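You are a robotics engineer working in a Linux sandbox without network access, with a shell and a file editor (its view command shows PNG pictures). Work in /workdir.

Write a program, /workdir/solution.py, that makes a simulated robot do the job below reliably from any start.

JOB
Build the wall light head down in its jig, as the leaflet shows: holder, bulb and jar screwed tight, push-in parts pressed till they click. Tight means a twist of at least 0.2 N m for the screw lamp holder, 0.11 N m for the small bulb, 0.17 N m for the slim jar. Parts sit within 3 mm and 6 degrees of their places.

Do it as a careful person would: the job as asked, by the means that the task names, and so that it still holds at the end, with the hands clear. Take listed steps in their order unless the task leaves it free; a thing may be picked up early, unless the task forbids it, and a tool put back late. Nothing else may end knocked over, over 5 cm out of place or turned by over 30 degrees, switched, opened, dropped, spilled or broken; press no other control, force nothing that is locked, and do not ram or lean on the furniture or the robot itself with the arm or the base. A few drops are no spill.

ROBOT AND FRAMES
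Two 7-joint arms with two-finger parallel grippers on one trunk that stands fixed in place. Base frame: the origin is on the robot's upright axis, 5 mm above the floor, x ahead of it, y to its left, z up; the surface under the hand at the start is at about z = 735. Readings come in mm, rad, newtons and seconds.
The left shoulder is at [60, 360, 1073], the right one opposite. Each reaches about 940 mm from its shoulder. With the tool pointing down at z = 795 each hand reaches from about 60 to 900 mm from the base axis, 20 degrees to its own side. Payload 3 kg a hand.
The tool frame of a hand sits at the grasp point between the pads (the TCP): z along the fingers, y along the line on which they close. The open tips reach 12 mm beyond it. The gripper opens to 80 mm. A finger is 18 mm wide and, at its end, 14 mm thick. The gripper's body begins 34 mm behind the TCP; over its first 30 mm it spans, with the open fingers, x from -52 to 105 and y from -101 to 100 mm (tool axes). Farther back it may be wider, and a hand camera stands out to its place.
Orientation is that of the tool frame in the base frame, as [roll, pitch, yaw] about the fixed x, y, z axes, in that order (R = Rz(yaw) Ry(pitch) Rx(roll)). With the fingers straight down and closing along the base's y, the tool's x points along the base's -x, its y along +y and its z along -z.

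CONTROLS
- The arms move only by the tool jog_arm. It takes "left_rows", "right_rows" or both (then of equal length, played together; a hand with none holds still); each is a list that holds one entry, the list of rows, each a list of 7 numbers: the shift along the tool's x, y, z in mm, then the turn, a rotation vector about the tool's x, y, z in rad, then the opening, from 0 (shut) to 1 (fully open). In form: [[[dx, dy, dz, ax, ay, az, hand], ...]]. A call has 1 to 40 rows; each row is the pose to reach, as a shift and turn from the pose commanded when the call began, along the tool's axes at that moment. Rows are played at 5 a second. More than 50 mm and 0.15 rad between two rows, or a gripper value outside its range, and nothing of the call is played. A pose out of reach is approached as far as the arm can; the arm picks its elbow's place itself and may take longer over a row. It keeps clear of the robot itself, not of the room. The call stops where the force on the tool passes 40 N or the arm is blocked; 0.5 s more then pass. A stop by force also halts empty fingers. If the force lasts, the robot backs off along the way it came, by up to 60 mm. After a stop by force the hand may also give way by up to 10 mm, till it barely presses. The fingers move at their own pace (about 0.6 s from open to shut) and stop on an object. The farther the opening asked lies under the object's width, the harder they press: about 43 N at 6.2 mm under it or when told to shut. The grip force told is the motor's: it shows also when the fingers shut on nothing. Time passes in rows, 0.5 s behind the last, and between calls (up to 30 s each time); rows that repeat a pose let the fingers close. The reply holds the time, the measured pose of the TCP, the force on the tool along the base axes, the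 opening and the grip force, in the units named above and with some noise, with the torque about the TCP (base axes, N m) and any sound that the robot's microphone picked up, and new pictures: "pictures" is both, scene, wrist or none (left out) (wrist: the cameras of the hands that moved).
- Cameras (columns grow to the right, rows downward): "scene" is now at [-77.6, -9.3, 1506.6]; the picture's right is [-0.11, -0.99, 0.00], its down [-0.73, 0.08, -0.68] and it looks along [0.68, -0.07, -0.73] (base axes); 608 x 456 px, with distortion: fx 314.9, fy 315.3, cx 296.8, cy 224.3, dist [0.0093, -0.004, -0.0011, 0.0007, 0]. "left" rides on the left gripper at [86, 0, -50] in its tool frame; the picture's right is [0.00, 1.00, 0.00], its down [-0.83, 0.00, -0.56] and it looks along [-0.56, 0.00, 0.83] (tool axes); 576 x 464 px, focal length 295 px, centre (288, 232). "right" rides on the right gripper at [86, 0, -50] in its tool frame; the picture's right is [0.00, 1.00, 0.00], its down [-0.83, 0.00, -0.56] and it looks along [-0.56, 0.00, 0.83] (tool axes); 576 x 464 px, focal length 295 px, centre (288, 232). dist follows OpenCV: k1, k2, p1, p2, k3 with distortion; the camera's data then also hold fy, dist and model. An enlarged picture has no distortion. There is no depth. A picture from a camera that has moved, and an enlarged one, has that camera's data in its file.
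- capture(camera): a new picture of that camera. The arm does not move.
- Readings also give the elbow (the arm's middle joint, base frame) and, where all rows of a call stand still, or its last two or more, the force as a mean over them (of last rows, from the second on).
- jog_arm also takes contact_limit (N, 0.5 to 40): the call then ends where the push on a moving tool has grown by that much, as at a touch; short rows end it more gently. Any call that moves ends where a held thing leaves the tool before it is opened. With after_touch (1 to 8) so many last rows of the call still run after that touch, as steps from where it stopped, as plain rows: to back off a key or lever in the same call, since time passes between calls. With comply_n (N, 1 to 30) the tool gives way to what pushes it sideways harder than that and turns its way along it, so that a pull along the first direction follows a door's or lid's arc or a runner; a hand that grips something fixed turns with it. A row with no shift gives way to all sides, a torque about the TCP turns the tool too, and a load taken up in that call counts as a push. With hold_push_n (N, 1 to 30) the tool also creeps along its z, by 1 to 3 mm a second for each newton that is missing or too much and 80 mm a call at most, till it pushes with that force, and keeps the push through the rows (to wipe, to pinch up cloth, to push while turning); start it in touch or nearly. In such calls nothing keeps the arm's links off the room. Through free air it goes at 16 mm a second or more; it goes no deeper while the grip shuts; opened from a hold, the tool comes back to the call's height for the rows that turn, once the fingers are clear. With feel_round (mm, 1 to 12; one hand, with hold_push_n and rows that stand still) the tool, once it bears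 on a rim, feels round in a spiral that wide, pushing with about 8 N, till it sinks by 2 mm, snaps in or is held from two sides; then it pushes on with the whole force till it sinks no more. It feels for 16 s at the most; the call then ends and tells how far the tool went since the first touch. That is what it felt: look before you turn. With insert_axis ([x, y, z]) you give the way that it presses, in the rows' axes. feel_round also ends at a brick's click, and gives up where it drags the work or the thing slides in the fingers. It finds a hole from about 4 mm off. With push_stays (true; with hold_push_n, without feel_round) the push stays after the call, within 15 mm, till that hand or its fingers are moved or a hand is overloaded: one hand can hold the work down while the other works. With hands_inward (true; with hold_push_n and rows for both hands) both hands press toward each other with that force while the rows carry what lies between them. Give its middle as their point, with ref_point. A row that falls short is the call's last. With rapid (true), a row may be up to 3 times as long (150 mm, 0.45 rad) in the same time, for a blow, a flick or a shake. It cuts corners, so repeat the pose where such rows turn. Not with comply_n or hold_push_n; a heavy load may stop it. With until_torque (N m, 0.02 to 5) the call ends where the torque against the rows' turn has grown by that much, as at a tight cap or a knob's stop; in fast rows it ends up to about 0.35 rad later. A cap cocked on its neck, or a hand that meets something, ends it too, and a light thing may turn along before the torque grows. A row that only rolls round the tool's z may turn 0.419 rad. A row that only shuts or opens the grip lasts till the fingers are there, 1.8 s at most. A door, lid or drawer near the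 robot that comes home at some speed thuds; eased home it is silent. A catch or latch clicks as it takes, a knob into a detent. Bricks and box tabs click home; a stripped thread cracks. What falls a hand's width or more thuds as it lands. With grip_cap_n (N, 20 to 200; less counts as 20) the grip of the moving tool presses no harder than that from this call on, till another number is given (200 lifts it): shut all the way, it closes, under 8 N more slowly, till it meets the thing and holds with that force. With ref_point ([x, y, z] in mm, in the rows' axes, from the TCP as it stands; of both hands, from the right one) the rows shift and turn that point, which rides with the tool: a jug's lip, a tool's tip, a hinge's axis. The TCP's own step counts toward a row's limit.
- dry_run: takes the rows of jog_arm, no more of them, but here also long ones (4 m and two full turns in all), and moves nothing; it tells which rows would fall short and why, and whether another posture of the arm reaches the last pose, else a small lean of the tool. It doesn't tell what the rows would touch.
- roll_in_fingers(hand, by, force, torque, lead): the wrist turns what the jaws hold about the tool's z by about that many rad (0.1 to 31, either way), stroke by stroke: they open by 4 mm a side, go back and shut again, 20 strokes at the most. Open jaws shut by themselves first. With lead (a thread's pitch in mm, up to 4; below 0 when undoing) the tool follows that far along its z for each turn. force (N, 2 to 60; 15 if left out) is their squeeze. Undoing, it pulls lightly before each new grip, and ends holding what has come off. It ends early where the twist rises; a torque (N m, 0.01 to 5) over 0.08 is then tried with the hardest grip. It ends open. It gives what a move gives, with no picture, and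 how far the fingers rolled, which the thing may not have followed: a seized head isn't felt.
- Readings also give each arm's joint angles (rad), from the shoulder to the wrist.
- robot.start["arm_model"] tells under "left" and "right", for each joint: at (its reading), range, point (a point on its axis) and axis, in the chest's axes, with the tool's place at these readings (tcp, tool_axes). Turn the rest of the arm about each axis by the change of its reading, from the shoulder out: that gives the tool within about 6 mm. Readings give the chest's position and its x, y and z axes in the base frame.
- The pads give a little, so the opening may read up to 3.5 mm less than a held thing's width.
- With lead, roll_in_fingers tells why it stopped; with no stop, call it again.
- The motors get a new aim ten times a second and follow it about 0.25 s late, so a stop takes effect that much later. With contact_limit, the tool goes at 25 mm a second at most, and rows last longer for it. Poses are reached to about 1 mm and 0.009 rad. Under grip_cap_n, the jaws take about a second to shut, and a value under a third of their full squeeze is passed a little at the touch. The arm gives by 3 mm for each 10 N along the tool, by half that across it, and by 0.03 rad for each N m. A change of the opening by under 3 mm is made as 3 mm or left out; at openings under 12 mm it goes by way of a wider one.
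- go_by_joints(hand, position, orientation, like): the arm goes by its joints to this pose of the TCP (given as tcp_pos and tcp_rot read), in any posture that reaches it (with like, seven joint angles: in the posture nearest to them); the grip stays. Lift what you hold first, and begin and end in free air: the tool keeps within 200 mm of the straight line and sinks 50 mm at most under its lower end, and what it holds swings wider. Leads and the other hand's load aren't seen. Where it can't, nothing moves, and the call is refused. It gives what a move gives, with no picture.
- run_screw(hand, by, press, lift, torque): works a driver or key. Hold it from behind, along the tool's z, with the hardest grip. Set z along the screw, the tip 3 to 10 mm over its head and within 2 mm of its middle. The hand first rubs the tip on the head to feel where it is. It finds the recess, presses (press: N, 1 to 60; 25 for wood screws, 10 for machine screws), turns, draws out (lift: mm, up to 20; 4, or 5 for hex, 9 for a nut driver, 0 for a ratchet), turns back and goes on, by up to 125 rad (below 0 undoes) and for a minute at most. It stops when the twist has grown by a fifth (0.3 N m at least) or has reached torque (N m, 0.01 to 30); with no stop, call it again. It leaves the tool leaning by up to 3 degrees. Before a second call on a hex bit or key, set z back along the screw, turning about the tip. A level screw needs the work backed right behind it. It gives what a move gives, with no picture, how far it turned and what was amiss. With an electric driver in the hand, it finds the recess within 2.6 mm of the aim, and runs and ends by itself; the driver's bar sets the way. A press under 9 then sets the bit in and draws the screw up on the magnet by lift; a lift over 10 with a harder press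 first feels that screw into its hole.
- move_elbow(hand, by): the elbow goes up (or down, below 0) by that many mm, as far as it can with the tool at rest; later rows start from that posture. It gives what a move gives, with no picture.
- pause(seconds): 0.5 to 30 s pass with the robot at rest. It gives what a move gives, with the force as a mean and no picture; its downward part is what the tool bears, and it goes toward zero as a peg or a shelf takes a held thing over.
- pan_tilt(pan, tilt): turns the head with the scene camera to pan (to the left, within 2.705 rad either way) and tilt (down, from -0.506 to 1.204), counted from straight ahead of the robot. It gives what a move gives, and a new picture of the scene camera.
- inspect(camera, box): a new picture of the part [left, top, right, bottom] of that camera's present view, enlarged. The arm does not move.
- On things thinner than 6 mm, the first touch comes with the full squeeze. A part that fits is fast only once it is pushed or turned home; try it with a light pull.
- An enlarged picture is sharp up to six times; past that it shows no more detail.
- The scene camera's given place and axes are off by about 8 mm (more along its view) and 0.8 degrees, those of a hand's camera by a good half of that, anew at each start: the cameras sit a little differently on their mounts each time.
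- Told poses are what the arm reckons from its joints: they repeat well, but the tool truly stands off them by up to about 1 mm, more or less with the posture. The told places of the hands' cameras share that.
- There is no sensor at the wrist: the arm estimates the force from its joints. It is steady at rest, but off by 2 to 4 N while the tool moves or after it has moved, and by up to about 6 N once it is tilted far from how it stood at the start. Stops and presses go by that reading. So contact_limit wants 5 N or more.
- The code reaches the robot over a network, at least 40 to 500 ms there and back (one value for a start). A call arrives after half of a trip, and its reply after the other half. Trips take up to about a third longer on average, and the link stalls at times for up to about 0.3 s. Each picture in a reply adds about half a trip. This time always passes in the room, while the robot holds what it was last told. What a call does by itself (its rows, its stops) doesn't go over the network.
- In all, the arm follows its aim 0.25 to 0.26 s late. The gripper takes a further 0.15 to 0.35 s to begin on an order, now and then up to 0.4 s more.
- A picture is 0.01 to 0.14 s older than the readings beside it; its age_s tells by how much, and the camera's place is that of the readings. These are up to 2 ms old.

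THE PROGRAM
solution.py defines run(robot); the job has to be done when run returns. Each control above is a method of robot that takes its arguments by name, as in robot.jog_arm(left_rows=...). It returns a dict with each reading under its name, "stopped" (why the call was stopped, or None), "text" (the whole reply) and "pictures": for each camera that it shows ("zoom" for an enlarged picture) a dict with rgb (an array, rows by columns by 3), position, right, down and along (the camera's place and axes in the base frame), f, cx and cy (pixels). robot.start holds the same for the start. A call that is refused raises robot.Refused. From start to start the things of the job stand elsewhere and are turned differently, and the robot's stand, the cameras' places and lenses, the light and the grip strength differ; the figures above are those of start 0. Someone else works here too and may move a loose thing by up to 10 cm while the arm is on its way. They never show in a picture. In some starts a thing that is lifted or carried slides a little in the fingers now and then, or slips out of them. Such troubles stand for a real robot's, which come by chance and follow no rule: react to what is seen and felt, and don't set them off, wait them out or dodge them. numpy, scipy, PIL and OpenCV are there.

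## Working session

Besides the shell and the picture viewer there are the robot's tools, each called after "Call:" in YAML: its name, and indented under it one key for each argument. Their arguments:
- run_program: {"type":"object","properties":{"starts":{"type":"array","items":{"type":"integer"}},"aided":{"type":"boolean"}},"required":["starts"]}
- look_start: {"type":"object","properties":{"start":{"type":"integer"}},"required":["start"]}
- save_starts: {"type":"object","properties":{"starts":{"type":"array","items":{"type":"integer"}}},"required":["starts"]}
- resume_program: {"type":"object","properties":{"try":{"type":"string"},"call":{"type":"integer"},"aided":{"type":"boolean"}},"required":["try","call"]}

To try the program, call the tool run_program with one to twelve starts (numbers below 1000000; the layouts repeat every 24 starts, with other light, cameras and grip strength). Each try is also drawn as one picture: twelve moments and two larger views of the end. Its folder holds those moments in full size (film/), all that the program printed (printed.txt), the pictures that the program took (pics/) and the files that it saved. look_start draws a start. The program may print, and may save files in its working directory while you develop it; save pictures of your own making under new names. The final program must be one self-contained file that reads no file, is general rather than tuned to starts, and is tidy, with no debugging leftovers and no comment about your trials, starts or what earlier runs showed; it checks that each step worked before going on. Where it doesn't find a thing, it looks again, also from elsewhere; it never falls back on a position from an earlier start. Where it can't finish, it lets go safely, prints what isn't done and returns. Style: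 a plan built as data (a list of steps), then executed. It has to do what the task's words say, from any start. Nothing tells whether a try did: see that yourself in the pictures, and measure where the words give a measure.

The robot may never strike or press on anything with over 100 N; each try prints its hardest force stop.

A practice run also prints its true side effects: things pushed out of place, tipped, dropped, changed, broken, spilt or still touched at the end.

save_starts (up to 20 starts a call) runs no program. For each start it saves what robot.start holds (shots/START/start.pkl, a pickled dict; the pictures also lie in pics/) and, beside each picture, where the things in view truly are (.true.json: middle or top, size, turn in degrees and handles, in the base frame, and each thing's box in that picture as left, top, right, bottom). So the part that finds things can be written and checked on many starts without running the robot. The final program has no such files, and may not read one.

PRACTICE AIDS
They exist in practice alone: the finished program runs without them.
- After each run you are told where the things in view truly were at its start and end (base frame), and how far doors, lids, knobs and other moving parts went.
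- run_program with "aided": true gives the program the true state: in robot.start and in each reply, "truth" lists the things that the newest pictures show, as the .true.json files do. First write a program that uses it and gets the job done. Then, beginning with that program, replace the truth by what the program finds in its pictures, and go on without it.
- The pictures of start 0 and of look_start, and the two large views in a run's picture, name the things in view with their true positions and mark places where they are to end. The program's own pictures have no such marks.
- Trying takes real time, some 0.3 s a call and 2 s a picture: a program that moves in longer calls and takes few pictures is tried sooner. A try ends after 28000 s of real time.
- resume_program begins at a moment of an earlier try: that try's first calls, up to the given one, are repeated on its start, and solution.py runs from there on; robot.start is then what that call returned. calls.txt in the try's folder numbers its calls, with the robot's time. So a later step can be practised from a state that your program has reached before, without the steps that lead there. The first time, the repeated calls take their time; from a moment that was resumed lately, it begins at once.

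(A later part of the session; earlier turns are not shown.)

```bash
cd /workdir && wc -l src/*.py && cat src/90_build.py
```

```text
    99 src/00_head.py
   232 src/10_shape.py
    67 src/20_parts.py
    26 src/25_plan.py
   188 src/30_fit.py
   212 src/35_search.py
    72 src/40_kin.py
   226 src/50_arm.py
   128 src/60_bench.py
   157 src/70_hands.py
   310 src/80_grasp.py
   433 src/90_build.py
  2150 total


# ---------------------------------------------------------------- building

OTHER_POSTURE = leeway(0.7, 0.002)
IN_HAND = leeway(4, 0.12)
SEEN, CLEARLY_SEEN = 0.4, 0.55
NUDGES = [UPRIGHT] + [pose(1.2 * outward(bearing, 0)) for bearing in ALL_ROUND[::4]]
TWISTS = [turn(angle * DEG * Z) for angle in sorted(range(-40, 50, 5), key=abs) if angle]


def ball_round(thing):
    return thing.middle, thing.shape.radius + 12


def twins(part):
    """The poses in which a part looks much as it does in its present one."""
    turns = [] if part.name in TWO_ENDED else [PI * X]
    if not part.shape.round and part.name != "hood":
        turns += [share * SYMMETRY.get(part.name, 2 * PI) * Z for share in (0.25, 0.5, 0.75)]
    return [part.place @ turn_about(part.shape.middle, vector) for vector in turns]


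class Builder:
    """Carries out the steps of the plan."""

    def __init__(self, robot):
        self.rig, self.bench = Rig(robot), Bench()
        self.hands = Hands(self.rig, self.bench)
        self.origin = None  # where the part in hand was taken from

    def home(self, step):
        """Where the part of a step is to end: on its host, and turned as the jig is unless the host sets that."""
        hosts = [thing.place for thing in self.bench.stack if thing.name == step.host]
        host = hosts[0] if hosts else self.home(next(other for other in PLAN if other.part == step.host))
        home = host @ shift(*step.at)
        return home @ turn(heading(inv(home) @ self.bench.jig.place) * Z) if step.host == "hood" else home

    def aim(self, step, part, offset=(0, 0, 0)):
        """The pose at home, or at an offset from there, that is nearest to how the part is turned now."""
        home = self.home(step) @ shift(*offset)
        spin = heading(inv(home) @ part.place)
        return home @ turn((spin if part.shape.round else spin - wrap(spin, SYMMETRY.get(part.name, 2 * PI))) * Z)

    def planner(self, step, part, foresight=False):
        """With foresight, the planner reckons with the stack as it will stand when the step's turn comes."""
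        earlier = PLAN[len(self.bench.stack) - 1:PLAN.index(step)] if foresight else []
        coming = [Thing(other.part, SHAPES[other.part], self.home(other)) for other in earlier]
        return Planner(self.hands, part, self.home(step), step, self.bench.besides(part) + coming)

    def measure(self, part, views, guesses=(), play=LOOSE, stack=()):
        """Fits a part, and the stack if given, to close-ups; returns the share of its outline found.

        The result holds for the hand that took the last view, in the posture that it had then.
        """
        others, scores = [thing for thing in self.bench.things if thing is not part], []
        free = {view.slack: SLACK if view.slack is views[-1].slack else OTHER_POSTURE for view in views}
        if part.name == "hood":  # its small square foot shows too little of how it is turned
            play = np.append(play[:5], 0.001)
        for place in [part.place, *guesses]:
            guess = part.at(place)
            share, = fit(views, [guess], {**free, guess: play}, others, (5, 3.5, 2.5, 1.7, 1.2, 0.8))
            scores.append(((share + orange_found(views, guess)) * (1 if scores else 1.03), guess.place))
            for slack in free:
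                slack.place = pose()
        part.place, free[part] = max(scores, key=lambda entry: entry[0])[1], play
        for first, thing in enumerate(stack):
            if thing.name == "jig":
                free[tuple(stack)] = leeway(1.5, 0.01, 0.7, 0.001)
            elif thing.name in ("hood", "pipe"):
                free[tuple(stack[first:])] = leeway(0.6, 0.01, 0.1, 0.003)
        return fit(views, [part, *stack], free, others, (2.5, 1.7, 1.2, 0.8, 0.6))[0]

    def study(self, part):
        """Looks at a loose part closely from three sides; tells whether it is there."""
        arm = self.hands.nearer(part.middle)
        self.hands.park(arm.other)
        arm.opening = WIDEST
        for board in self.bench.named("left board") if part.name == "hood" else ():
            part.place = part.place @ turn(heading(inv(part.place) @ board.place) * Z)
        share = self.measure(part, self.hands.close_ups(arm, part, 3), twins(part))
        if part.name in TWO_ENDED and part.place[2, 2] < 0:
            part.place = part.place @ turn_about(part.shape.middle, PI * X)
        if part.shape.round:
            part.place = part.place @ turn(np.arctan2(part.place[2, 1], part.place[2, 0]) * Z)
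        return share > SEEN

    def loose(self, name):
        return [thing for thing in self.bench.named(name) if thing not in self.bench.stack]

    def look_round(self, step, part):
        """Looks for a part round the place where it was last, and on the way to its home."""
        self.bench.things.remove(part)
        arm, clues = self.hands.nearer(part.middle), []
        arm.opening = WIDEST
        for bearing in (0, 1.2, 2.4, -1.2, -2.4):
            eye = np.array([*part.middle[:2], self.bench.height + 330]) - 120 * outward(bearing, 0)
            clues += self.hands.overview(arm, eye, bearing, 0.2)
        hints = [self.home(step) @ shift(z=z) for z in np.linspace(0, step.entry, 4)]
        if clues:
            self.bench.find(part.name, clues, part.middle, (200, 200), True, hints)

    def locate(self, step, rank):
        """A loose part for a step, freshly measured; of two, the one that ranks first."""
        surveys = 0
        for _ in range(6):
            if not self.loose(step.part) and surveys < 2:
                surveys += 1
                self.bench.map_again(self.hands.survey(), step.part)
            parts = self.loose(step.part)
            if len(parts) > 1:
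                parts.sort(key=rank)
            if parts and self.study(parts[0]):
                return parts[0]
            if parts:
                self.look_round(step, parts[0])
        raise Stuck(f"the {step.part} was not found")

    def take(self, arm, part, grasp, opening, skew=UPRIGHT, views=()):
        """Closes a hand on a part, after a last look at it."""
        arm.opening = min(max(opening + 10, 45), WIDEST)
        ready = part.place @ grasp.tool @ skew @ shift(z=-READY)
        self.hands.travel(arm, ready)
        play = leeway(2, 0.05) if views else leeway(1.5, 0.03, 0.4, 0.01)
        if self.measure(part, [*views, *arm.close_ups(ball_round(part))], play=play) < 0.8 * SEEN:
            raise Trouble(f"the {part.name} is no longer where it was")
        arm.opening, goal = opening, part.place @ grasp.tool @ skew
        arm.creep(goal @ shift(z=-24), goal[:3, 2])
        if arm.probe(goal) < 4:
            if self.rig.state["stopped"]:
                arm.line(arm.aim @ shift(z=-2))
            arm.grip(0)
            if max(grasp.width - 5, 0.8) < arm.width < grasp.width + 2.5:
                part.place = goal @ inv(grasp.tool)
                arm.held, arm.held_width = part, grasp.width
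                return
            arm.grip(opening)
        arm.line(ready, 12)
        raise Trouble(f"the fingers did not close on the {part.name} as they should")

    def pick_up(self, way, part):
        arm, self.origin = way.arm, part.place
        self.take(arm, part, *way.detail)
        arm.line(shift(z=READY) @ arm.aim if part.place[2, 2] > 0.98 else arm.aim @ shift(z=-READY), 9)

    def push_aside(self, way, part):
        arm = way.arm
        arm.grip(0)
        self.hands.travel(arm, way.tool @ shift(z=-READY))
        if arm.probe(way.tool) < 4:
            short = arm.probe(pose(way.detail) @ way.tool, force=10)
            part.place = pose(max(SHOVE - short, 0) * unit(way.detail)) @ part.place
        arm.line(pose(-4 * unit(way.detail)) @ arm.aim @ shift(z=-READY), 9)

    def let_go(self, arm, spare, back):
        """Opens the fingers a little and draws the hand back by the given shift."""
        arm.held = None
        arm.grip(max(arm.held_width + spare, arm.width))
        arm.play(divide(arm.aim, pose(back) @ arm.aim, 12))

    def measure_held(self, arm, views, stack=()):
        """Finds how a part sits in a hand, where it may have turned or slid; a view from one side tells less of that."""
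        part, expected = arm.held, arm.held.place
        sides = {view.slack for view in views if len(view.contour(part, stack, 60)[0]) > 7}
        if self.measure(part, views, [], IN_HAND if len(sides) > 1 else leeway(0.3, 0.015), stack) > CLEARLY_SEEN:
            return
        middle = apply(arm.pose, 6 * Z)
        guesses = [change @ expected for axis in arm.pose[:3, :3].T for size in (-2, -1, 1, 2)
                   for change in (turn_about(middle, 0.25 * size * axis), pose(5 * size * axis))]
        if self.measure(part, views, guesses, IN_HAND, stack) < 0.8 * SEEN:
            part.place = expected
            raise Trouble(f"the {part.name} does not show in the hand")

    def pass_on(self, way):
        """Gives a part to the other hand, which takes it as the step needs."""
        giver, taker, part = way.arm, way.arm.other, way.arm.held
        self.hands.travel(giver, way.tool)
        taker.opening = WIDEST
        views = self.hands.close_ups(taker, part, 1, giver.close_ups(ball_round(part)))
        planned = giver.hold
        self.measure_held(giver, views)
        if np.less(gap(planned, giver.hold), (2.2, 0.06)).all():
            self.take(taker, part, way.detail, way.detail.width + 2 * min(way.detail.spare, 6), views=views)
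            self.let_go(giver, 8, -60 * giver.aim[:3, 2])

    def lay_down(self, way):
        self.hands.travel(way.arm, shift(z=25) @ way.tool)
        way.arm.probe(shift(z=-1) @ way.tool, force=6)
        self.let_go(way.arm, 10, -50 * way.tool[:3, 2])

    def balls(self, part):
        foot = max(part.shape.high[:2] - part.shape.low[:2]) / 2
        return (apply(part.place, part.shape.middle * (1, 1, 0.3)), foot + 18), (part.middle, part.shape.radius + 50)

    def line_up(self, step, arm, offset):
        """Brings the held part to an offset from its home, as both cameras show it."""
        part = arm.held
        for _ in range(4):
            self.measure_held(arm, [*arm.other.close_ups(*self.balls(part)), *arm.close_ups(*self.balls(part))], self.bench.stack)
            goal = self.aim(step, part, offset)
            if np.less(gap(part.place, goal), (2.5, 0.04)).all():
                return
            arm.line(goal @ arm.hold, 8)

    def lower(self, step, arm, early):
        """Lowers the held part gently; where it catches, tries again close by. Tells whether it went in."""
        aim, height = self.aim(step, arm.held), step.entry
        deep_enough = max(step.bite, 2, early + min((step.entry - early) / 8, 2))
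        for nudge in NUDGES + TWISTS * (step.part == "hood"):
            goal = aim @ nudge @ arm.hold
            arm.creep(shift(z=height + 0.5) @ goal, -Z)
            for force in (7, 9, 9, 9, 9):
                arm.probe(shift(z=early - 0.7 if early else -3) @ goal, force)
                note("probed", self.offset(step, arm.held))
                before, height = height, self.offset(step, arm.held)[2, 3]
                if height < deep_enough:
                    return True
                if force > 7 and height > before - 0.7:
                    break
        return False

    def insert(self, way, step):
        """Lines the held part up over its home, lowers it, and fastens it if the grasp allows that."""
        arm, part, early = way.arm, way.arm.held, way.detail
        self.hands.travel(arm, pose(self.home(step)[:3, :3] @ step.via[0] + 10 * Z) @ way.tool)
        foot = part.shape.points[part.shape.points[:, 2] < 12]
        arm.other.opening = WIDEST
        self.hands.watch(arm.other, apply(part.place, np.vstack([foot, foot - 14 * Z])), [arm.eye],
                         arm.body(way.tool) + arm.body(shift(z=60) @ arm.pose))
        self.line_up(step, arm, step.via[0])
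        above = arm.aim
        for offset in step.via[1:]:
            arm.probe(self.aim(step, part, offset) @ arm.hold)
            self.line_up(step, arm, offset)
        if not self.lower(step, arm, early):
            arm.line(above, 8)
            raise Trouble(f"the {part.name} caught on its way in")
        self.bench.stack.append(part)
        arm.held = None
        if step.torque and arm.pose[2, 2] < -0.995:
            self.screw(step, arm)
        elif step.bite and not step.torque and not early:
            self.press(step, arm)
        self.let_go(arm, 4, -50 * arm.aim[:3, 2])

    def offset(self, step, part):
        return inv(self.aim(step, part)) @ part.place

    def is_within(self, step, part, height, angle):
        """Whether a part is on the way into its home, and off it by no more than that."""
        offset = self.offset(step, part)
        return norm(offset[:2, 3]) < 3.5 and abs(offset[2, 3]) < height and norm(rotvec(offset)) < angle

    def press(self, step, arm):
        """Presses ever harder till the part clicks."""
        for force in (15, 24, 33):
            if not self.rig.fastened:
                arm.probe(shift(z=-force - step.bite) @ arm.aim, force, 2)

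    def roll(self, arm, **options):
        reply = self.rig.call("roll_in_fingers", hand=arm.name, **options)
        arm.opening = arm.width
        return reply.get("fingers rolled", 0)

    def screw(self, step, arm):
        """Turns a part till it is tight, with a twist well over the least one.

        A part that is tight too soon has jammed on its thread, and is undone and started afresh.
        """
        self.hands.park(arm.other)
        rolled = 0
        for _ in range(8):
            if self.rig.fastened:
                self.roll(arm, by=-6, force=40, torque=2 * step.torque, lead=-step.lead)
                arm.grip(0)
                arm.probe(shift(z=-step.entry) @ arm.aim)
                self.rig.fastened, rolled = False, 0
            rolled += self.roll(arm, by=30, force=20, torque=1.35 * step.torque, lead=step.lead)
            if self.rig.fastened and rolled > 2.5:
                return
        self.rig.fastened = False

    def screw_home(self, way, step, part):
        self.take(way.arm, part, way.detail, way.detail.width + 8)
        way.arm.held = None
        self.screw(step, way.arm)
        self.let_go(way.arm, 4, 50 * Z)

    def press_home(self, way, step):
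        arm = way.arm
        arm.grip(way.detail.width)
        self.hands.travel(arm, shift(z=12) @ way.tool)
        arm.probe(shift(z=-step.entry) @ way.tool)
        self.press(step, arm)
        arm.play(divide(arm.aim, shift(z=30) @ way.tool, 12))

    def is_home(self, step, part):
        """Looks from two sides whether a part in the stack sits where it should."""
        part.place, views = self.aim(step, part), []
        for arm in sorted(self.rig.arms, key=lambda arm: norm(arm.eye - part.middle)):
            arm.opening = WIDEST
            self.hands.watch(arm, apply(part.place, part.shape.points), [view.camera[:3, 3] for view in views])
            views += arm.close_ups(*self.balls(part))
        guesses = [part.place @ shift(z=z) for z in np.arange(6, step.entry + 6, 8)]
        share = self.measure(part, views, guesses, leeway(2, 0.05, 4, 0.03), self.bench.stack[:-1])
        note("verify", share, self.offset(step, part))
        if share < 0.8 * SEEN:
            self.bench.stack.remove(part)
            raise Trouble(f"the {part.name} does not show in its place")
        seated = self.is_within(step, part, 3 if self.rig.fastened and not step.torque else 2.2, 0.085)
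        if seated and self.rig.fastened:
            part.place = self.aim(step, part)
        return seated

    def attempt(self, act, way, *details):
        """Acts in a way, if there is one; a way that goes wrong is shunned afterwards."""
        if np.isinf(way.cost):
            return False
        try:
            act(way, *details)
        except Trouble:
            way.arm.shunned.append(way.tool)
            raise
        return True

    def put_away(self, step, arm):
        """Lays a held part on a free spot, or else back where it came from."""
        way = self.planner(step, arm.held, True).put_down(arm, Grasp(arm.hold, arm.held_width))
        return self.attempt(self.lay_down, cheapest([way, Way(200, arm, self.origin @ arm.hold, None)]))

    def advance(self, step, count):
        """Does the next thing that a step needs, after which the stack holds count things; tells when all is done."""
        arm = next((arm for arm in self.rig.arms if arm.held), None)
        if arm:
            planner, grasp = self.planner(step, arm.held), Grasp(arm.hold, arm.held_width)
            acted = (self.attempt(self.insert, planner.delivery(arm, grasp), step)
                     or self.attempt(self.pass_on, planner.hand_over(arm, grasp)) or self.put_away(step, arm))
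        elif len(self.bench.stack) < count:
            part = self.locate(step, lambda part: self.planner(step, part).best_pick().cost)
            if self.is_within(step, part, step.entry - 1, 0.15):
                self.bench.stack.append(part)
                return False
            planner = self.planner(step, part)
            acted = (self.attempt(self.pick_up, planner.best_pick(), part)
                     or self.attempt(self.push_aside, planner.shove(), part))
        else:
            part = self.bench.stack[-1]
            if self.is_home(step, part) and (self.rig.fastened or not step.bite):
                return True
            planner = self.planner(step, part)
            if step.torque:
                straight = [grasp for grasp in GRASPS[part.name] if grasp.tool[2, 2] < -0.999]
                acted = self.attempt(self.screw_home, planner.finishing(straight), step, part)
            else:
                acted = self.attempt(self.press_home, planner.finishing(PRESSES[part.name]), step)
        if not acted:
            raise Trouble(f"no hand can get at the {step.part}")
        return False

    def recover(self, step, trouble, count):
        """Looks for a part that has fallen, and lays down one that keeps giving trouble, to take it anew."""
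        for arm in self.rig.arms:
            if arm.held and isinstance(trouble, Dropped):
                part, arm.held = arm.held, None
                self.look_round(step, part)
            elif arm.held and count % 4 == 0:
                self.put_away(step, arm)

    def persist(self, step, advance):
        """Calls advance till it tells that all is done, and recovers from what goes wrong in between."""
        self.rig.fastened, trouble, count = False, None, 0
        for arm in self.rig.arms:
            arm.shunned = []
        for _ in range(30):
            try:
                if trouble:
                    self.recover(step, trouble, count)
                trouble = None
                if advance():
                    return
            except Trouble as new:
                trouble, count = new, count + 1
                if count > 10 or isinstance(trouble, Stuck):
                    raise
        raise Stuck(f"the {step.part} does not go home")

    def carry_out(self, step):
        count = len(self.bench.stack) + 1
        self.persist(step, lambda: self.advance(step, count))

    def is_safe(self, step, part):
        """Whether a part can wait where it is: it won't roll off an edge, and the stack won't hem it in."""
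        if self.bench.teeters(part):
            return False
        return (norm((part.middle - self.bench.jig.middle)[:2]) > 170
                or self.planner(step, part, True).best_pick().cost <= self.planner(step, part).best_pick().cost + 4)

    def make_safe(self, step):
        """Does the next thing to move a part to a safe spot; tells when it is there."""
        arm = next((arm for arm in self.rig.arms if arm.held), None)
        if arm:
            return self.put_away(step, arm)
        part = self.locate(step, lambda part: self.is_safe(step, part))
        return self.is_safe(step, part) or not self.attempt(self.pick_up, self.planner(step, part).best_pick(), part)

    def look_about(self):
        self.hands.find_jig()
        self.bench.map_out(self.hands.survey())

    def tidy_up(self):
        for step in PLAN:
            if not all(self.is_safe(step, part) for part in self.loose(step.part)):
                self.persist(step, lambda: self.make_safe(step))


def run(robot):
    builder, steps = Builder(robot), list(PLAN)
    try:
        builder.look_about()
        builder.tidy_up()
        while steps:
            builder.carry_out(steps[0])
            del steps[0]
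        print("The wall light is built.")
    except Trouble as trouble:
        print(f"Stopped, as {trouble}. Not done: {', '.join(step.part for step in steps)}.")
    for arm in builder.rig.arms:
        try:
            if arm.held:
                builder.put_away(steps[0], arm)
            builder.hands.park(arm)
        except Trouble as trouble:
            print(f"The {arm.name} hand is not clear, as {trouble}.")
```

```bash
cd /workdir && cat src/00_head.py src/10_shape.py src/20_parts.py src/25_plan.py
```

```text
"""Builds the wall light head down in its jig, in the order of the leaflet.

Lengths are in mm, angles in rad, and a pose is a 4 x 4 matrix in the base frame.
"""
import itertools
from collections import namedtuple

import cv2
import numpy as np
from scipy.spatial import ConvexHull
from scipy.spatial.transform import Rotation

cv2.setNumThreads(1)

PI = np.pi
DEG = PI / 180
X, Y, Z = np.eye(3)


class Trouble(Exception):
    """A step did not work out as it was tried."""


class Dropped(Trouble):
    """A part is no longer in the hand."""


class Stuck(Trouble):
    """Trying again would not help."""


# ---------------------------------------------------------------- poses

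def unit(v):
    v = np.asarray(v, float)
    return v / np.maximum(np.linalg.norm(v, axis=-1, keepdims=True), 1e-12)


def norm(v):
    return float(np.linalg.norm(v))


def pose(position=(0, 0, 0), axes=None):
    out = np.eye(4)
    out[:3, 3] = position
    if axes is not None:
        out[:3, :3] = axes[:3, :3]
    return out


def shift(x=0.0, y=0.0, z=0.0):
    return pose((x, y, z))


def turn(vector):
    return pose(axes=cv2.Rodrigues(np.asarray(vector, float))[0])


def turn_about(point, vector):
    return pose(point) @ turn(vector) @ pose(-np.asarray(point))


def rotvec(frame):
    return Rotation.from_matrix(frame[..., :3, :3]).as_rotvec()


def swing(a, b):
    """The shortest rotation vector that takes direction a to direction b."""
    axis = np.cross(a, b)
    return unit(axis) * np.arctan2(norm(axis), np.dot(a, b))


def inv(frame):
    return pose(-frame[:3, :3].T @ frame[:3, 3], frame[:3, :3].T)


def apply(frame, points):
    return np.asarray(points, float) @ frame[:3, :3].T + frame[:3, 3]


def gap(a, b):
    """Distance and angle between two poses."""
    return norm(a[:3, 3] - b[:3, 3]), norm(rotvec(inv(a) @ b))


def between(a, b, share):
    axes = a @ turn(share * rotvec(inv(a) @ b))
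    return pose(a[:3, 3] + share * (b[:3, 3] - a[:3, 3]), axes)


def heading(frame):
    return np.arctan2(frame[1, 0], frame[0, 0])


def wrap(angle, period=2 * PI):
    return (angle + period / 2) % period - period / 2


DOWN = turn(PI * Y)


# ---------------------------------------------------------------- solid models

WOOD, WHITE, GREY, BLACK, RED, BRASS, ORANGE, STEEL, GLASS = range(9)

Block = namedtuple("Block", "colour x y z")
Lathe = namedtuple("Lathe", "colour profile at", defaults=[(0, 0)])
Mark = namedtuple("Mark", "r z facing at", defaults=[(0, 1), (0, 0)])  # facing is the normal: outward and upward


def tube(colour, inner, outer, low, high, at=(0, 0)):
    return Lathe(colour, [(inner, low), (outer, low), (outer, high), (inner, high)], at)


def fence(colour, x, y, z, wall):
    """Four walls round the opening x by y."""
    wide = (x[0] - wall, x[1] + wall)
    return [Block(colour, wide, (y[0] - wall, y[0]), z), Block(colour, wide, (y[1], y[1] + wall), z),
            Block(colour, (wide[0], x[0]), y, z), Block(colour, (x[1], wide[1]), y, z)]


def both_sides(colour, x, y, z):
    return [Block(colour, x, y, z), Block(colour, x, (-y[1], -y[0]), z)]


def spread(low, high, step, least=1):
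    count = max(least, int(round(abs(high - low) / step)))
    return low + (high - low) * (np.arange(count) + 0.5) / count


def sample(count, most):
    """Up to most indices, scattered evenly over count."""
    return np.arange(count) if count <= most else (np.arange(most) * 0.618034 % 1 * count).astype(int)


def columns(*parts):
    count = max(len(np.atleast_2d(part)) for part in parts)
    return np.hstack([np.broadcast_to(part, (count, np.shape(part)[-1])) for part in parts])


class Shape:
    """A union of blocks and of solids of revolution (profiles of (r, z), counter-clockwise).

    marks are circles that show on the surface: seams, and the mouths of holes.
    """

    def __init__(self, *solids, marks=(), step=2.0):
        self.step = step
        blocks = [solid for solid in solids if isinstance(solid, Block)]
        self.lathes = [solid for solid in solids if isinstance(solid, Lathe)]
        self.boxes = np.array([block[1:] for block in blocks], float).reshape(-1, 3, 2)
        self.cones = np.array([(*lathe.at, *a, *b, lathe.colour) for lathe in self.lathes
                               for a, b in zip(lathe.profile, np.roll(lathe.profile, -1, axis=0))
                               if a[0] + b[0] > 0], float).reshape(-1, 7)
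        self.colours = np.array([block.colour for block in blocks] + list(self.cones[:, 6]), int)
        edges = np.vstack([edge for box in self.boxes for edge in self.box_edges(box)]
                          + [edge for lathe in self.lathes for edge in self.rims(lathe)])
        first, second, both = (self.distance(edges[:, :3] + a * edges[:, 6:9] + b * edges[:, 9:]) > 0
                               for a, b in ((0.05, -0.04), (-0.04, 0.05), (0.05, 0.05)))
        free = np.where(both, first & second, first | second)
        self.edges = np.vstack([edges[free]] + [self.circle(at, r, z, facing, np.negative(facing))
                                                for r, z, facing, at in marks])
        self.low, self.high = edges[:, :3].min(axis=0), edges[:, :3].max(axis=0)
        self.middle = (self.low + self.high) / 2
        self.radius = np.linalg.norm(edges[:, :3] - self.middle, axis=1).max()
        skin = np.vstack(list(self.faces(1.6 * step)))
        self.skin = skin[self.distance(skin[:, :3] + 0.1 * skin[:, 3:6]) > 0]
        self.points = np.vstack([self.skin[:, :3], self.edges[::2, :3]])
        self.centre = self.skin[:, :3].mean(axis=0)
        self.colour = np.bincount(self.skin[:, 6].astype(int)).argmax()
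        self.round, self.known_looks = not blocks, {}

    def box_edges(self, box):
        for k, i, j in itertools.product(range(3), (0, 1), (0, 1)):
            along, first, second = np.roll(np.eye(3), -k, axis=0)
            corner = first * box[(k + 1) % 3, i] + second * box[(k + 2) % 3, j]
            points = corner + np.outer(spread(*box[k], self.step), along)
            yield columns(points, along, first * (2 * i - 1), second * (2 * j - 1))

    def circle(self, at, r, z, first, second, step=None):
        angles = spread(0, 2 * PI, (step or self.step) / r, 8)
        out = np.outer(np.cos(angles), X) + np.outer(np.sin(angles), Y)
        return columns(r * out + (*at, z), np.cross(Z, out),
                       first[0] * out + first[1] * Z, second[0] * out + second[1] * Z)

    def rims(self, lathe):
        profile = np.array(lathe.profile, float)
        normals = unit(np.roll(profile, -1, axis=0) - profile)[:, ::-1] * (1, -1)
        for (r, z), before, after in zip(profile, np.roll(normals, 1, axis=0), normals):
            if r > 0 and before[0] * after[1] > before[1] * after[0]:
                yield self.circle(lathe.at, r, z, before, after)

    def faces(self, step):
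        """Points of the surface, with normal and colour."""
        for (box, colour), k, i in itertools.product(zip(self.boxes, self.colours), range(3), (0, 1)):
            ticks = [[box[k, i]] if n == k else spread(*box[n], step) for n in range(3)]
            yield columns(list(itertools.product(*ticks)), np.eye(3)[k] * (2 * i - 1), [colour])
        for x, y, r0, z0, r1, z1, colour in self.cones:
            normal = unit((z1 - z0, r0 - r1))
            for share in spread(0, 1, step / np.hypot(r1 - r0, z1 - z0)):
                ring = self.circle((x, y), r0 + share * (r1 - r0), z0 + share * (z1 - z0), normal, normal, step)
                yield columns(ring[:, :3], ring[:, 6:9], [colour])

    def outline(self, eye):
        """Points where the surface turns away from the eye, with tangent and outward direction."""
        sight = eye - self.edges[:, :3]
        edges = self.edges[(sight * self.edges[:, 6:9]).sum(axis=1) * (sight * self.edges[:, 9:]).sum(axis=1) < 0]
        found = [np.hstack([edges[:, :6], edges[:, 6:9] + 0.99 * edges[:, 9:]])]
        for x, y, r0, z0, r1, z1, _ in self.cones[self.cones[:, 5] > self.cones[:, 3] + 1.2]:
            cos = (r0 + (eye[2] - z0) * (r1 - r0) / (z1 - z0)) / max(np.hypot(eye[0] - x, eye[1] - y), 1e-6)
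            if abs(cos) < 1:
                shares = spread(0, 1, self.step / np.hypot(r1 - r0, z1 - z0))
                for angle in np.arctan2(eye[1] - y, eye[0] - x) + np.arccos(cos) * np.array([1, -1]):
                    out = np.array([np.cos(angle), np.sin(angle), 0])
                    run = (r1 - r0) * out + (z1 - z0) * Z
                    side = np.empty((len(shares), 9))
                    side[:, :3] = r0 * out + (x, y, z0) + np.outer(shares, run)
                    side[:, 3:6], side[:, 6:] = run / norm(run), out
                    found.append(side)
        found = np.vstack(found)
        return found[:, :3], found[:, 3:6], unit(found[:, 6:])

    def showing(self, eye, points, outward):
        """Which outline points the shape itself does not hide, and which have one colour on both sides."""
        depth, colour = self.hit(eye, np.vstack([points + 0.15 * outward, points - 0.3 * outward]) - eye)
        beside, (behind, own) = depth[:len(points)], colour.reshape(2, -1)
        return beside > 0.997, np.isfinite(beside) & (behind == own)

    def looks(self, eye):
        """A sample of what shows from about that side: outline points, their tangents, skin points, their colours."""
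        key = tuple(np.round(6 * unit(eye - self.middle)))
        if key not in self.known_looks:
            eye = self.middle + 400 * unit(np.add(key, 0.01))
            points, tangents, outward = self.outline(eye)
            skin = self.skin[(unit(eye - self.skin[:, :3]) * self.skin[:, 3:6]).sum(axis=1) > 0.3]
            rim, face = sample(len(points), 200), sample(len(skin), 100)
            shown, faint = self.showing(eye, points[rim], outward[rim])
            rim = rim[shown & ~faint]
            face = face[self.hit(eye, skin[face, :3] - eye)[0] > 0.998]
            rim, face = rim[sample(len(rim), 56)], face[sample(len(face), 32)]
            self.known_looks[key] = points[rim], tangents[rim], skin[face, :3], skin[face, 6].astype(int)
        return self.known_looks[key]

    def hit(self, eye, rays):
        """Where each ray first meets the shape, in lengths of the ray, and the colour there."""
        depths = []
        with np.errstate(divide="ignore", invalid="ignore"):
            if len(self.boxes):
                near, far = -np.inf, np.inf
                for k in range(3):
                    a, b = (np.outer(1 / rays[:, k], self.boxes[:, k, i] - eye[k]) for i in (0, 1))
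                    near, far = np.maximum(near, np.minimum(a, b)), np.minimum(far, np.maximum(a, b))
                depths.append(np.where((near < far) & (near > 0), near, np.inf))
            if len(self.cones):
                x, y, r0, z0, r1, z1, _ = self.cones.T
                rise = np.where(z1 == z0, 0.01, z1 - z0)
                slope = (r1 - r0) / rise
                ox, oy, r = eye[0] - x, eye[1] - y, r0 + slope * (eye[2] - z0)
                dx, dy, dz = rays.T[:, :, None]
                a = dx * dx + dy * dy - (slope * dz) ** 2
                b = ox * dx + oy * dy - r * slope * dz
                root = np.sqrt(b * b - a * (ox * ox + oy * oy - r * r))
                both = np.stack([-b - root, root - b]) / a
                share = (eye[2] - z0 + both * dz) / rise
                depths.append(np.where((share >= 0) & (share <= 1) & (both > 0), both, np.inf).min(axis=0))
        depths = np.hstack(depths)
        return depths.min(axis=1), self.colours[depths.argmin(axis=1)]

    def distance(self, points):
        """Distance of points from the surface, negative inside."""
        least = np.full(len(points), np.inf)
        for box in self.boxes:
            over = np.maximum(box[:, 0] - points, points - box[:, 1])
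            outside = np.maximum(over, 0)
            least = np.minimum(least, np.sqrt(np.einsum("ij,ij->i", outside, outside))
                               + np.minimum(over.max(axis=1), 0))
        for lathe in self.lathes:
            start = np.array(lathe.profile, float)
            dr, dz = (np.roll(start, -1, axis=0) - start).T
            r = np.hypot(points[:, 0] - lathe.at[0], points[:, 1] - lathe.at[1])[:, None] - start[:, 0]
            z = points[:, 2:] - start[:, 1]
            share = np.clip((r * dr + z * dz) / (dr * dr + dz * dz), 0, 1)
            away = np.hypot(r - share * dr, z - share * dz)[:, 2 * start[:, 0] + dr > 0].min(axis=1)
            crossings = ((z >= 0) != np.roll(z >= 0, -1, axis=1)) & ((z * dr - r * dz) * dz > 0)
            least = np.minimum(least, np.where(crossings.sum(axis=1) % 2, -away, away))
        return least


class Thing:
    """A shape with a place."""

    def __init__(self, name, shape, place):
        self.name, self.shape, self.place = name, shape, place

    @property
    def middle(self):
        return apply(self.place, self.shape.middle)

    def at(self, place):
        return Thing(self.name, self.shape, place)

    def distance(self, points, far):
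        """The least distance of points from the thing, or far if it is more than that."""
        points = apply(inv(self.place), points)
        near = ((points > self.shape.low - far) & (points < self.shape.high + far)).all(axis=1)
        return min(far, self.shape.distance(points[near]).min()) if near.any() else far


def room_between(things, others, far):
    """The least distance between two sets of things, or far if it is more than that."""
    balls = [np.array([(*thing.middle, thing.shape.radius) for thing in group]).reshape(-1, 4) for group in (things, others)]
    apart = np.linalg.norm(balls[0][:, None, :3] - balls[1][:, :3], axis=2) - balls[0][:, 3:] - balls[1][:, 3]
    for i, j in np.argwhere(apart < far):
        for a, b in ((things[i], others[j]), (others[j], things[i])) if far > -3 else ():
            far = min(far, a.distance(apply(b.place, b.shape.points), max(far, 0)))
    return far


def in_sight(eye, points, things):
    """Which points no thing hides from the eye."""
    rays = points - eye
    length = np.linalg.norm(rays, axis=1)
    free = np.ones(len(points), bool)
    for thing in things:
        middle = thing.middle - eye
        along = np.clip(rays @ middle / length, 0, length)
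        near = free & (middle @ middle - 2 * along * (rays @ middle) / length + along ** 2 < thing.shape.radius ** 2)
        if near.any() and thing.shape.colour != GLASS:
            depth = thing.shape.hit(apply(inv(thing.place), eye), rays[near] @ thing.place[:3, :3])[0]
            free[near] = (1 - depth) * length[near] < 1.2
    return free


# ---------------------------------------------------------------- the kit, each part as it stands in the jig

POST = [(0, 18), (4, 18), (4, 96), (2, 98), (0, 98)]
BOARD = 9.0
PLATFORMS = {"jig": 18.0, "left board": BOARD, "right board": BOARD}
SHAPES = {
    "jig": Shape(Block(STEEL, (-80, 100), (-70, 70), (2.3, 10)), Block(WOOD, (-78, 98), (-68, 68), (10, 18)),
                 tube(WHITE, 42.3, 44.4, 18, 58), *fence(WOOD, (-7.4, 7.4), (-7.4, 7.4), (18, 36), 8.8),
                 Lathe(WOOD, POST, (66.8, 39.8)), Lathe(WOOD, POST, (66.8, -39.8)), step=4),
    "leaflet": Shape(Block(WHITE, (0, 3), (-210, 210), (0, 297)), step=12),
    "left board": Shape(Block(WOOD, (-75, 195), (-237, 73), (-BOARD, 0)), tube(WHITE, 42.3, 44.4, 0, 40),
                        tube(WOOD, 7.5, 15, 0, 16, (140, -195)), step=4),
    "right board": Shape(Block(WOOD, (-234, 36), (-135, 175), (-BOARD, 0)),
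                         *fence(WOOD, (0, 12.7), (-51, 51), (0, 20), 8),
                         *fence(WOOD, (-206.6, -191.4), (-112.4, -91.2), (0, 10), 8),
                         *fence(WOOD, (-151.6, -136.4), (-112.4, -91.2), (0, 10), 8),
                         tube(WOOD, 6.1, 13, 0, 11.3, (-84, -100)), tube(WOOD, 3.5, 11, 0, 16, (-24, -100)), step=4),
    "hood": Shape(Lathe(BLACK, [(0, 24), (8, 24), (62, 50), (62, 52), (0, 52)]),
                  Lathe(STEEL, [(0, 52), (4.9, 52), (4.9, 148.5), (3.7, 150), (0, 150)]),
                  Block(BLACK, (-7, 7), (-7, 7), (1.6, 27)), Block(BLACK, (-5.5, 5.5), (-5.5, 5.5), (0, 1.6)), step=2.5),
    "disc": Shape(Lathe(WHITE, [(5.6, 0), (40.5, 0), (41.9, 1.5), (41.9, 4.6), (40.5, 6), (13, 6), (13, 20),
                                (6.8, 20), (5.6, 19)]), marks=[Mark(5.6, 19)]),
    "spacer": Shape(Lathe(GREY, [(6.8, 0), (9.95, 0), (9.95, 44), (6.8, 44), (5.6, 43), (5.6, 1)]),
                    marks=[Mark(5.6, 43)], step=1.5),
    "lid": Shape(Lathe(BRASS, [(6.2, 0.2), (25.9, 0.2), (25.9, 15), (24, 15), (23, 14), (23, 3), (6.2, 3)]),
                 marks=[Mark(23, 14), Mark(22.9, 3.6), Mark(6.2, 3), Mark(6.2, 0.2, (0, -1)), Mark(25.9, 3, (1, 0))]),
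    "holder": Shape(Lathe(WHITE, [(6.7, 0.1), (13.5, 0.1), (13.5, 36.9), (8.8, 36.9), (7.3, 35.5), (7.3, 18),
                                  (5.3, 18), (5.3, 1.5)]), step=1.5,
                    marks=[Mark(7.3, 35.5), Mark(8.8, 36.9), Mark(5.3, 1.5, (0, -1)), Mark(13.5, 13.85, (1, 0))]),
    "sleeve": Shape(Lathe(RED, [(15.3, 0.1), (18, 0.1), (18, 21.9), (15.3, 21.9), (14.2, 21), (14.2, 1)])),
    "pipe": Shape(tube(BLACK, 42.9, 44.9, 0, 110), *fence(BLACK, (49.4, 89.3), (-32.3, 32.3), (0, 40), 2.7),
                  Block(BLACK, (43, 47), (-35, 35), (0, 40)), Block(BLACK, (49.4, 89.3), (-32.3, 32.3), (0, 22)),
                  *both_sides(BLACK, (89, 92), (35, 41), (0, 37)), *both_sides(BLACK, (28, 43), (32, 35), (0, 40)),
                  *both_sides(BLACK, (37, 43), (22, 32), (0, 40)),
                  Block(WHITE, (49.4, 61.2), (-32.3, 32.3), (22, 32)), Block(WHITE, (75.8, 89.3), (-32.3, 32.3), (22, 32)),
                  Block(WHITE, (61.2, 75.8), (-4.7, 4.7), (22, 32)),
                  *both_sides(WHITE, (61.2, 75.8), (25.3, 32.3), (22, 32)), step=3),
    "connector": Shape(Block(WHITE, (-7, 7), (-10, 10), (2, 31)), Block(WHITE, (-5.8, 5.8), (-8.8, 8.8), (0, 2)),
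                       *both_sides(ORANGE, (-5, 5), (1.2, 8), (31, 34)), step=1.2),
    "cover": Shape(Block(BLACK, (-22, 22), (-35, 35), (6, 28.1)), *both_sides(BLACK, (-18, 18), (30, 32), (0, 6)),
                   Lathe(BLACK, [(6.1, 28.1), (9.4, 28.1), (9.4, 40), (7.1, 40), (6.1, 39.2)], (0, -14)),
                   marks=[Mark(3.4, 28.1, at=(11, 19))]),
    "grommet": Shape(Lathe(GREY, [(0, 0), (4.6, 0), (5.8, 1.2), (5.8, 9), (9, 9), (9, 19), (5, 26), (0, 26)]), step=1),
    "plate": Shape(Block(BLACK, (9, 12), (-50, 50), (0, 100)), Block(BLACK, (-12, 9), (9, 29), (63, 68)),
                   *both_sides(BLACK, (1.8, 9), (42, 46), (0, 40)), *both_sides(BLACK, (1.8, 4.9), (36.5, 42), (0, 40)),
                   marks=[Mark(3.8, 68, at=(-3, 19))], step=3),
    "pin": Shape(Lathe(WHITE, [(0, 0), (1.8, 0), (3, 1.2), (3, 15), (7, 15), (7, 27), (6, 28), (0, 28)]), step=1),
    "bulb": Shape(Lathe(STEEL, [(0, 0), (3, 0), (6.7, 5), (6.7, 20), (0, 20)]),
                  Lathe(WHITE, [(0, 20), (8.3, 20), (15.6, 36), (15.6, 48), (14.8, 52.5), (11.5, 57.5), (6.2, 61), (0, 62)]),
                  step=1.5),
    "jar": Shape(Lathe(GLASS, [(0, 0), (21.3, 0), (21.3, 15), (26, 22), (26, 93), (24, 95), (0, 95)])),
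    "collar": Shape(Lathe(BLACK, [(39, 0), (41, 0), (42.4, 2), (42.4, 7), (47, 7), (47, 10.3), (30, 10.3), (30, 24.6), (27.2, 24.6),
                                  (27.2, 7.5), (39, 7.5)])),
}
LEAFLET_STAND = Shape(Block(WHITE, (-8, 150), (-220, 220), (-12, 302)), step=12)

# How things may lie about, in the order in which they are looked for.
UPRIGHT, FLAT, UPSIDE_DOWN = pose(), turn(PI / 2 * X), turn(PI * X)
ATTITUDES = {
    "jig": [UPRIGHT], "leaflet": [turn(0.51 * Y)], "hood": [UPRIGHT], "pipe": [UPRIGHT], "left board": [UPRIGHT],
    "right board": [UPRIGHT], "plate": [UPRIGHT], "disc": [UPRIGHT], "collar": [UPRIGHT], "cover": [UPRIGHT],
    "lid": [UPRIGHT], "sleeve": [UPRIGHT, FLAT], "bulb": [UPRIGHT, turn(78 * DEG * X)], "holder": [UPRIGHT, FLAT],
    "spacer": [UPRIGHT, FLAT], "connector": [UPRIGHT, FLAT, turn(PI / 2 * Y)],
    "grommet": [UPRIGHT, FLAT], "pin": [UPRIGHT, FLAT, UPSIDE_DOWN], "jar": [UPRIGHT, FLAT],
}


# ---------------------------------------------------------------- the plan

# The part goes to the point at of its host. It is lined up at each of the offsets via on the way there, engages at
# the height entry, may be let go to slide the last fall by itself, and is pushed or screwed home over the last bite.
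Step = namedtuple("Step", "part host at via entry fall bite torque lead", defaults=[0, 0, 0, 0])
PLAN = [
    Step("hood", "jig", (0, 0, 18.3), [(0, 0, 47)], 17.7),
    Step("disc", "hood", (0, 0, 52), [(0, 0, 107)], 98, fall=50),
    Step("spacer", "hood", (0, 0, 72), [(0, 0, 86)], 78, fall=6),
    Step("disc", "hood", (0, 0, 116), [(0, 0, 43)], 34, fall=3),
    Step("lid", "hood", (0, 0, 136), [(0, 0, 22)], 14, fall=3),
    Step("holder", "hood", (0, 0, 139), [(0, 0, 20)], 11, bite=10, torque=0.2, lead=1.5),
    Step("sleeve", "holder", (0, 0, 0), [(0, 0, 45)], 37, fall=28),
    Step("pipe", "hood", (0, 0, 52), [(0, 0, 130), (0, 0, 80)], 70, fall=10),
    Step("connector", "pipe", (68.5, 15, 22), [(5, 0, 22)], 10, fall=6, bite=4),
    Step("connector", "pipe", (68.5, -15, 22), [(5, 0, 22)], 10, fall=10, bite=4),
    Step("cover", "pipe", (69.4, 0, 34), [(16, 0, 33), (0, 0, 27)], 6, fall=3, bite=4),
    Step("grommet", "cover", (0, -14, 31), [(0, 0, 17)], 9, bite=6),
    Step("plate", "pipe", (83.3, 0, 0), [(3, 0, 68), (3, 0, 45)], 37, fall=3),
    Step("pin", "plate", (-3, 19, 53), [(0, 0, 23)], 15, fall=9, bite=8),
    Step("bulb", "holder", (0, 0, 18), [(0, 0, 27)], 19, bite=12, torque=0.11, lead=2.8),
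    Step("jar", "lid", (0, 0, 3), [(0, 0, 88), (0, 0, 32)], 12, bite=10, torque=0.17, lead=3),
    Step("collar", "pipe", (0, 0, 103), [(0, 0, 86)], 72, fall=28, bite=6),
]
```

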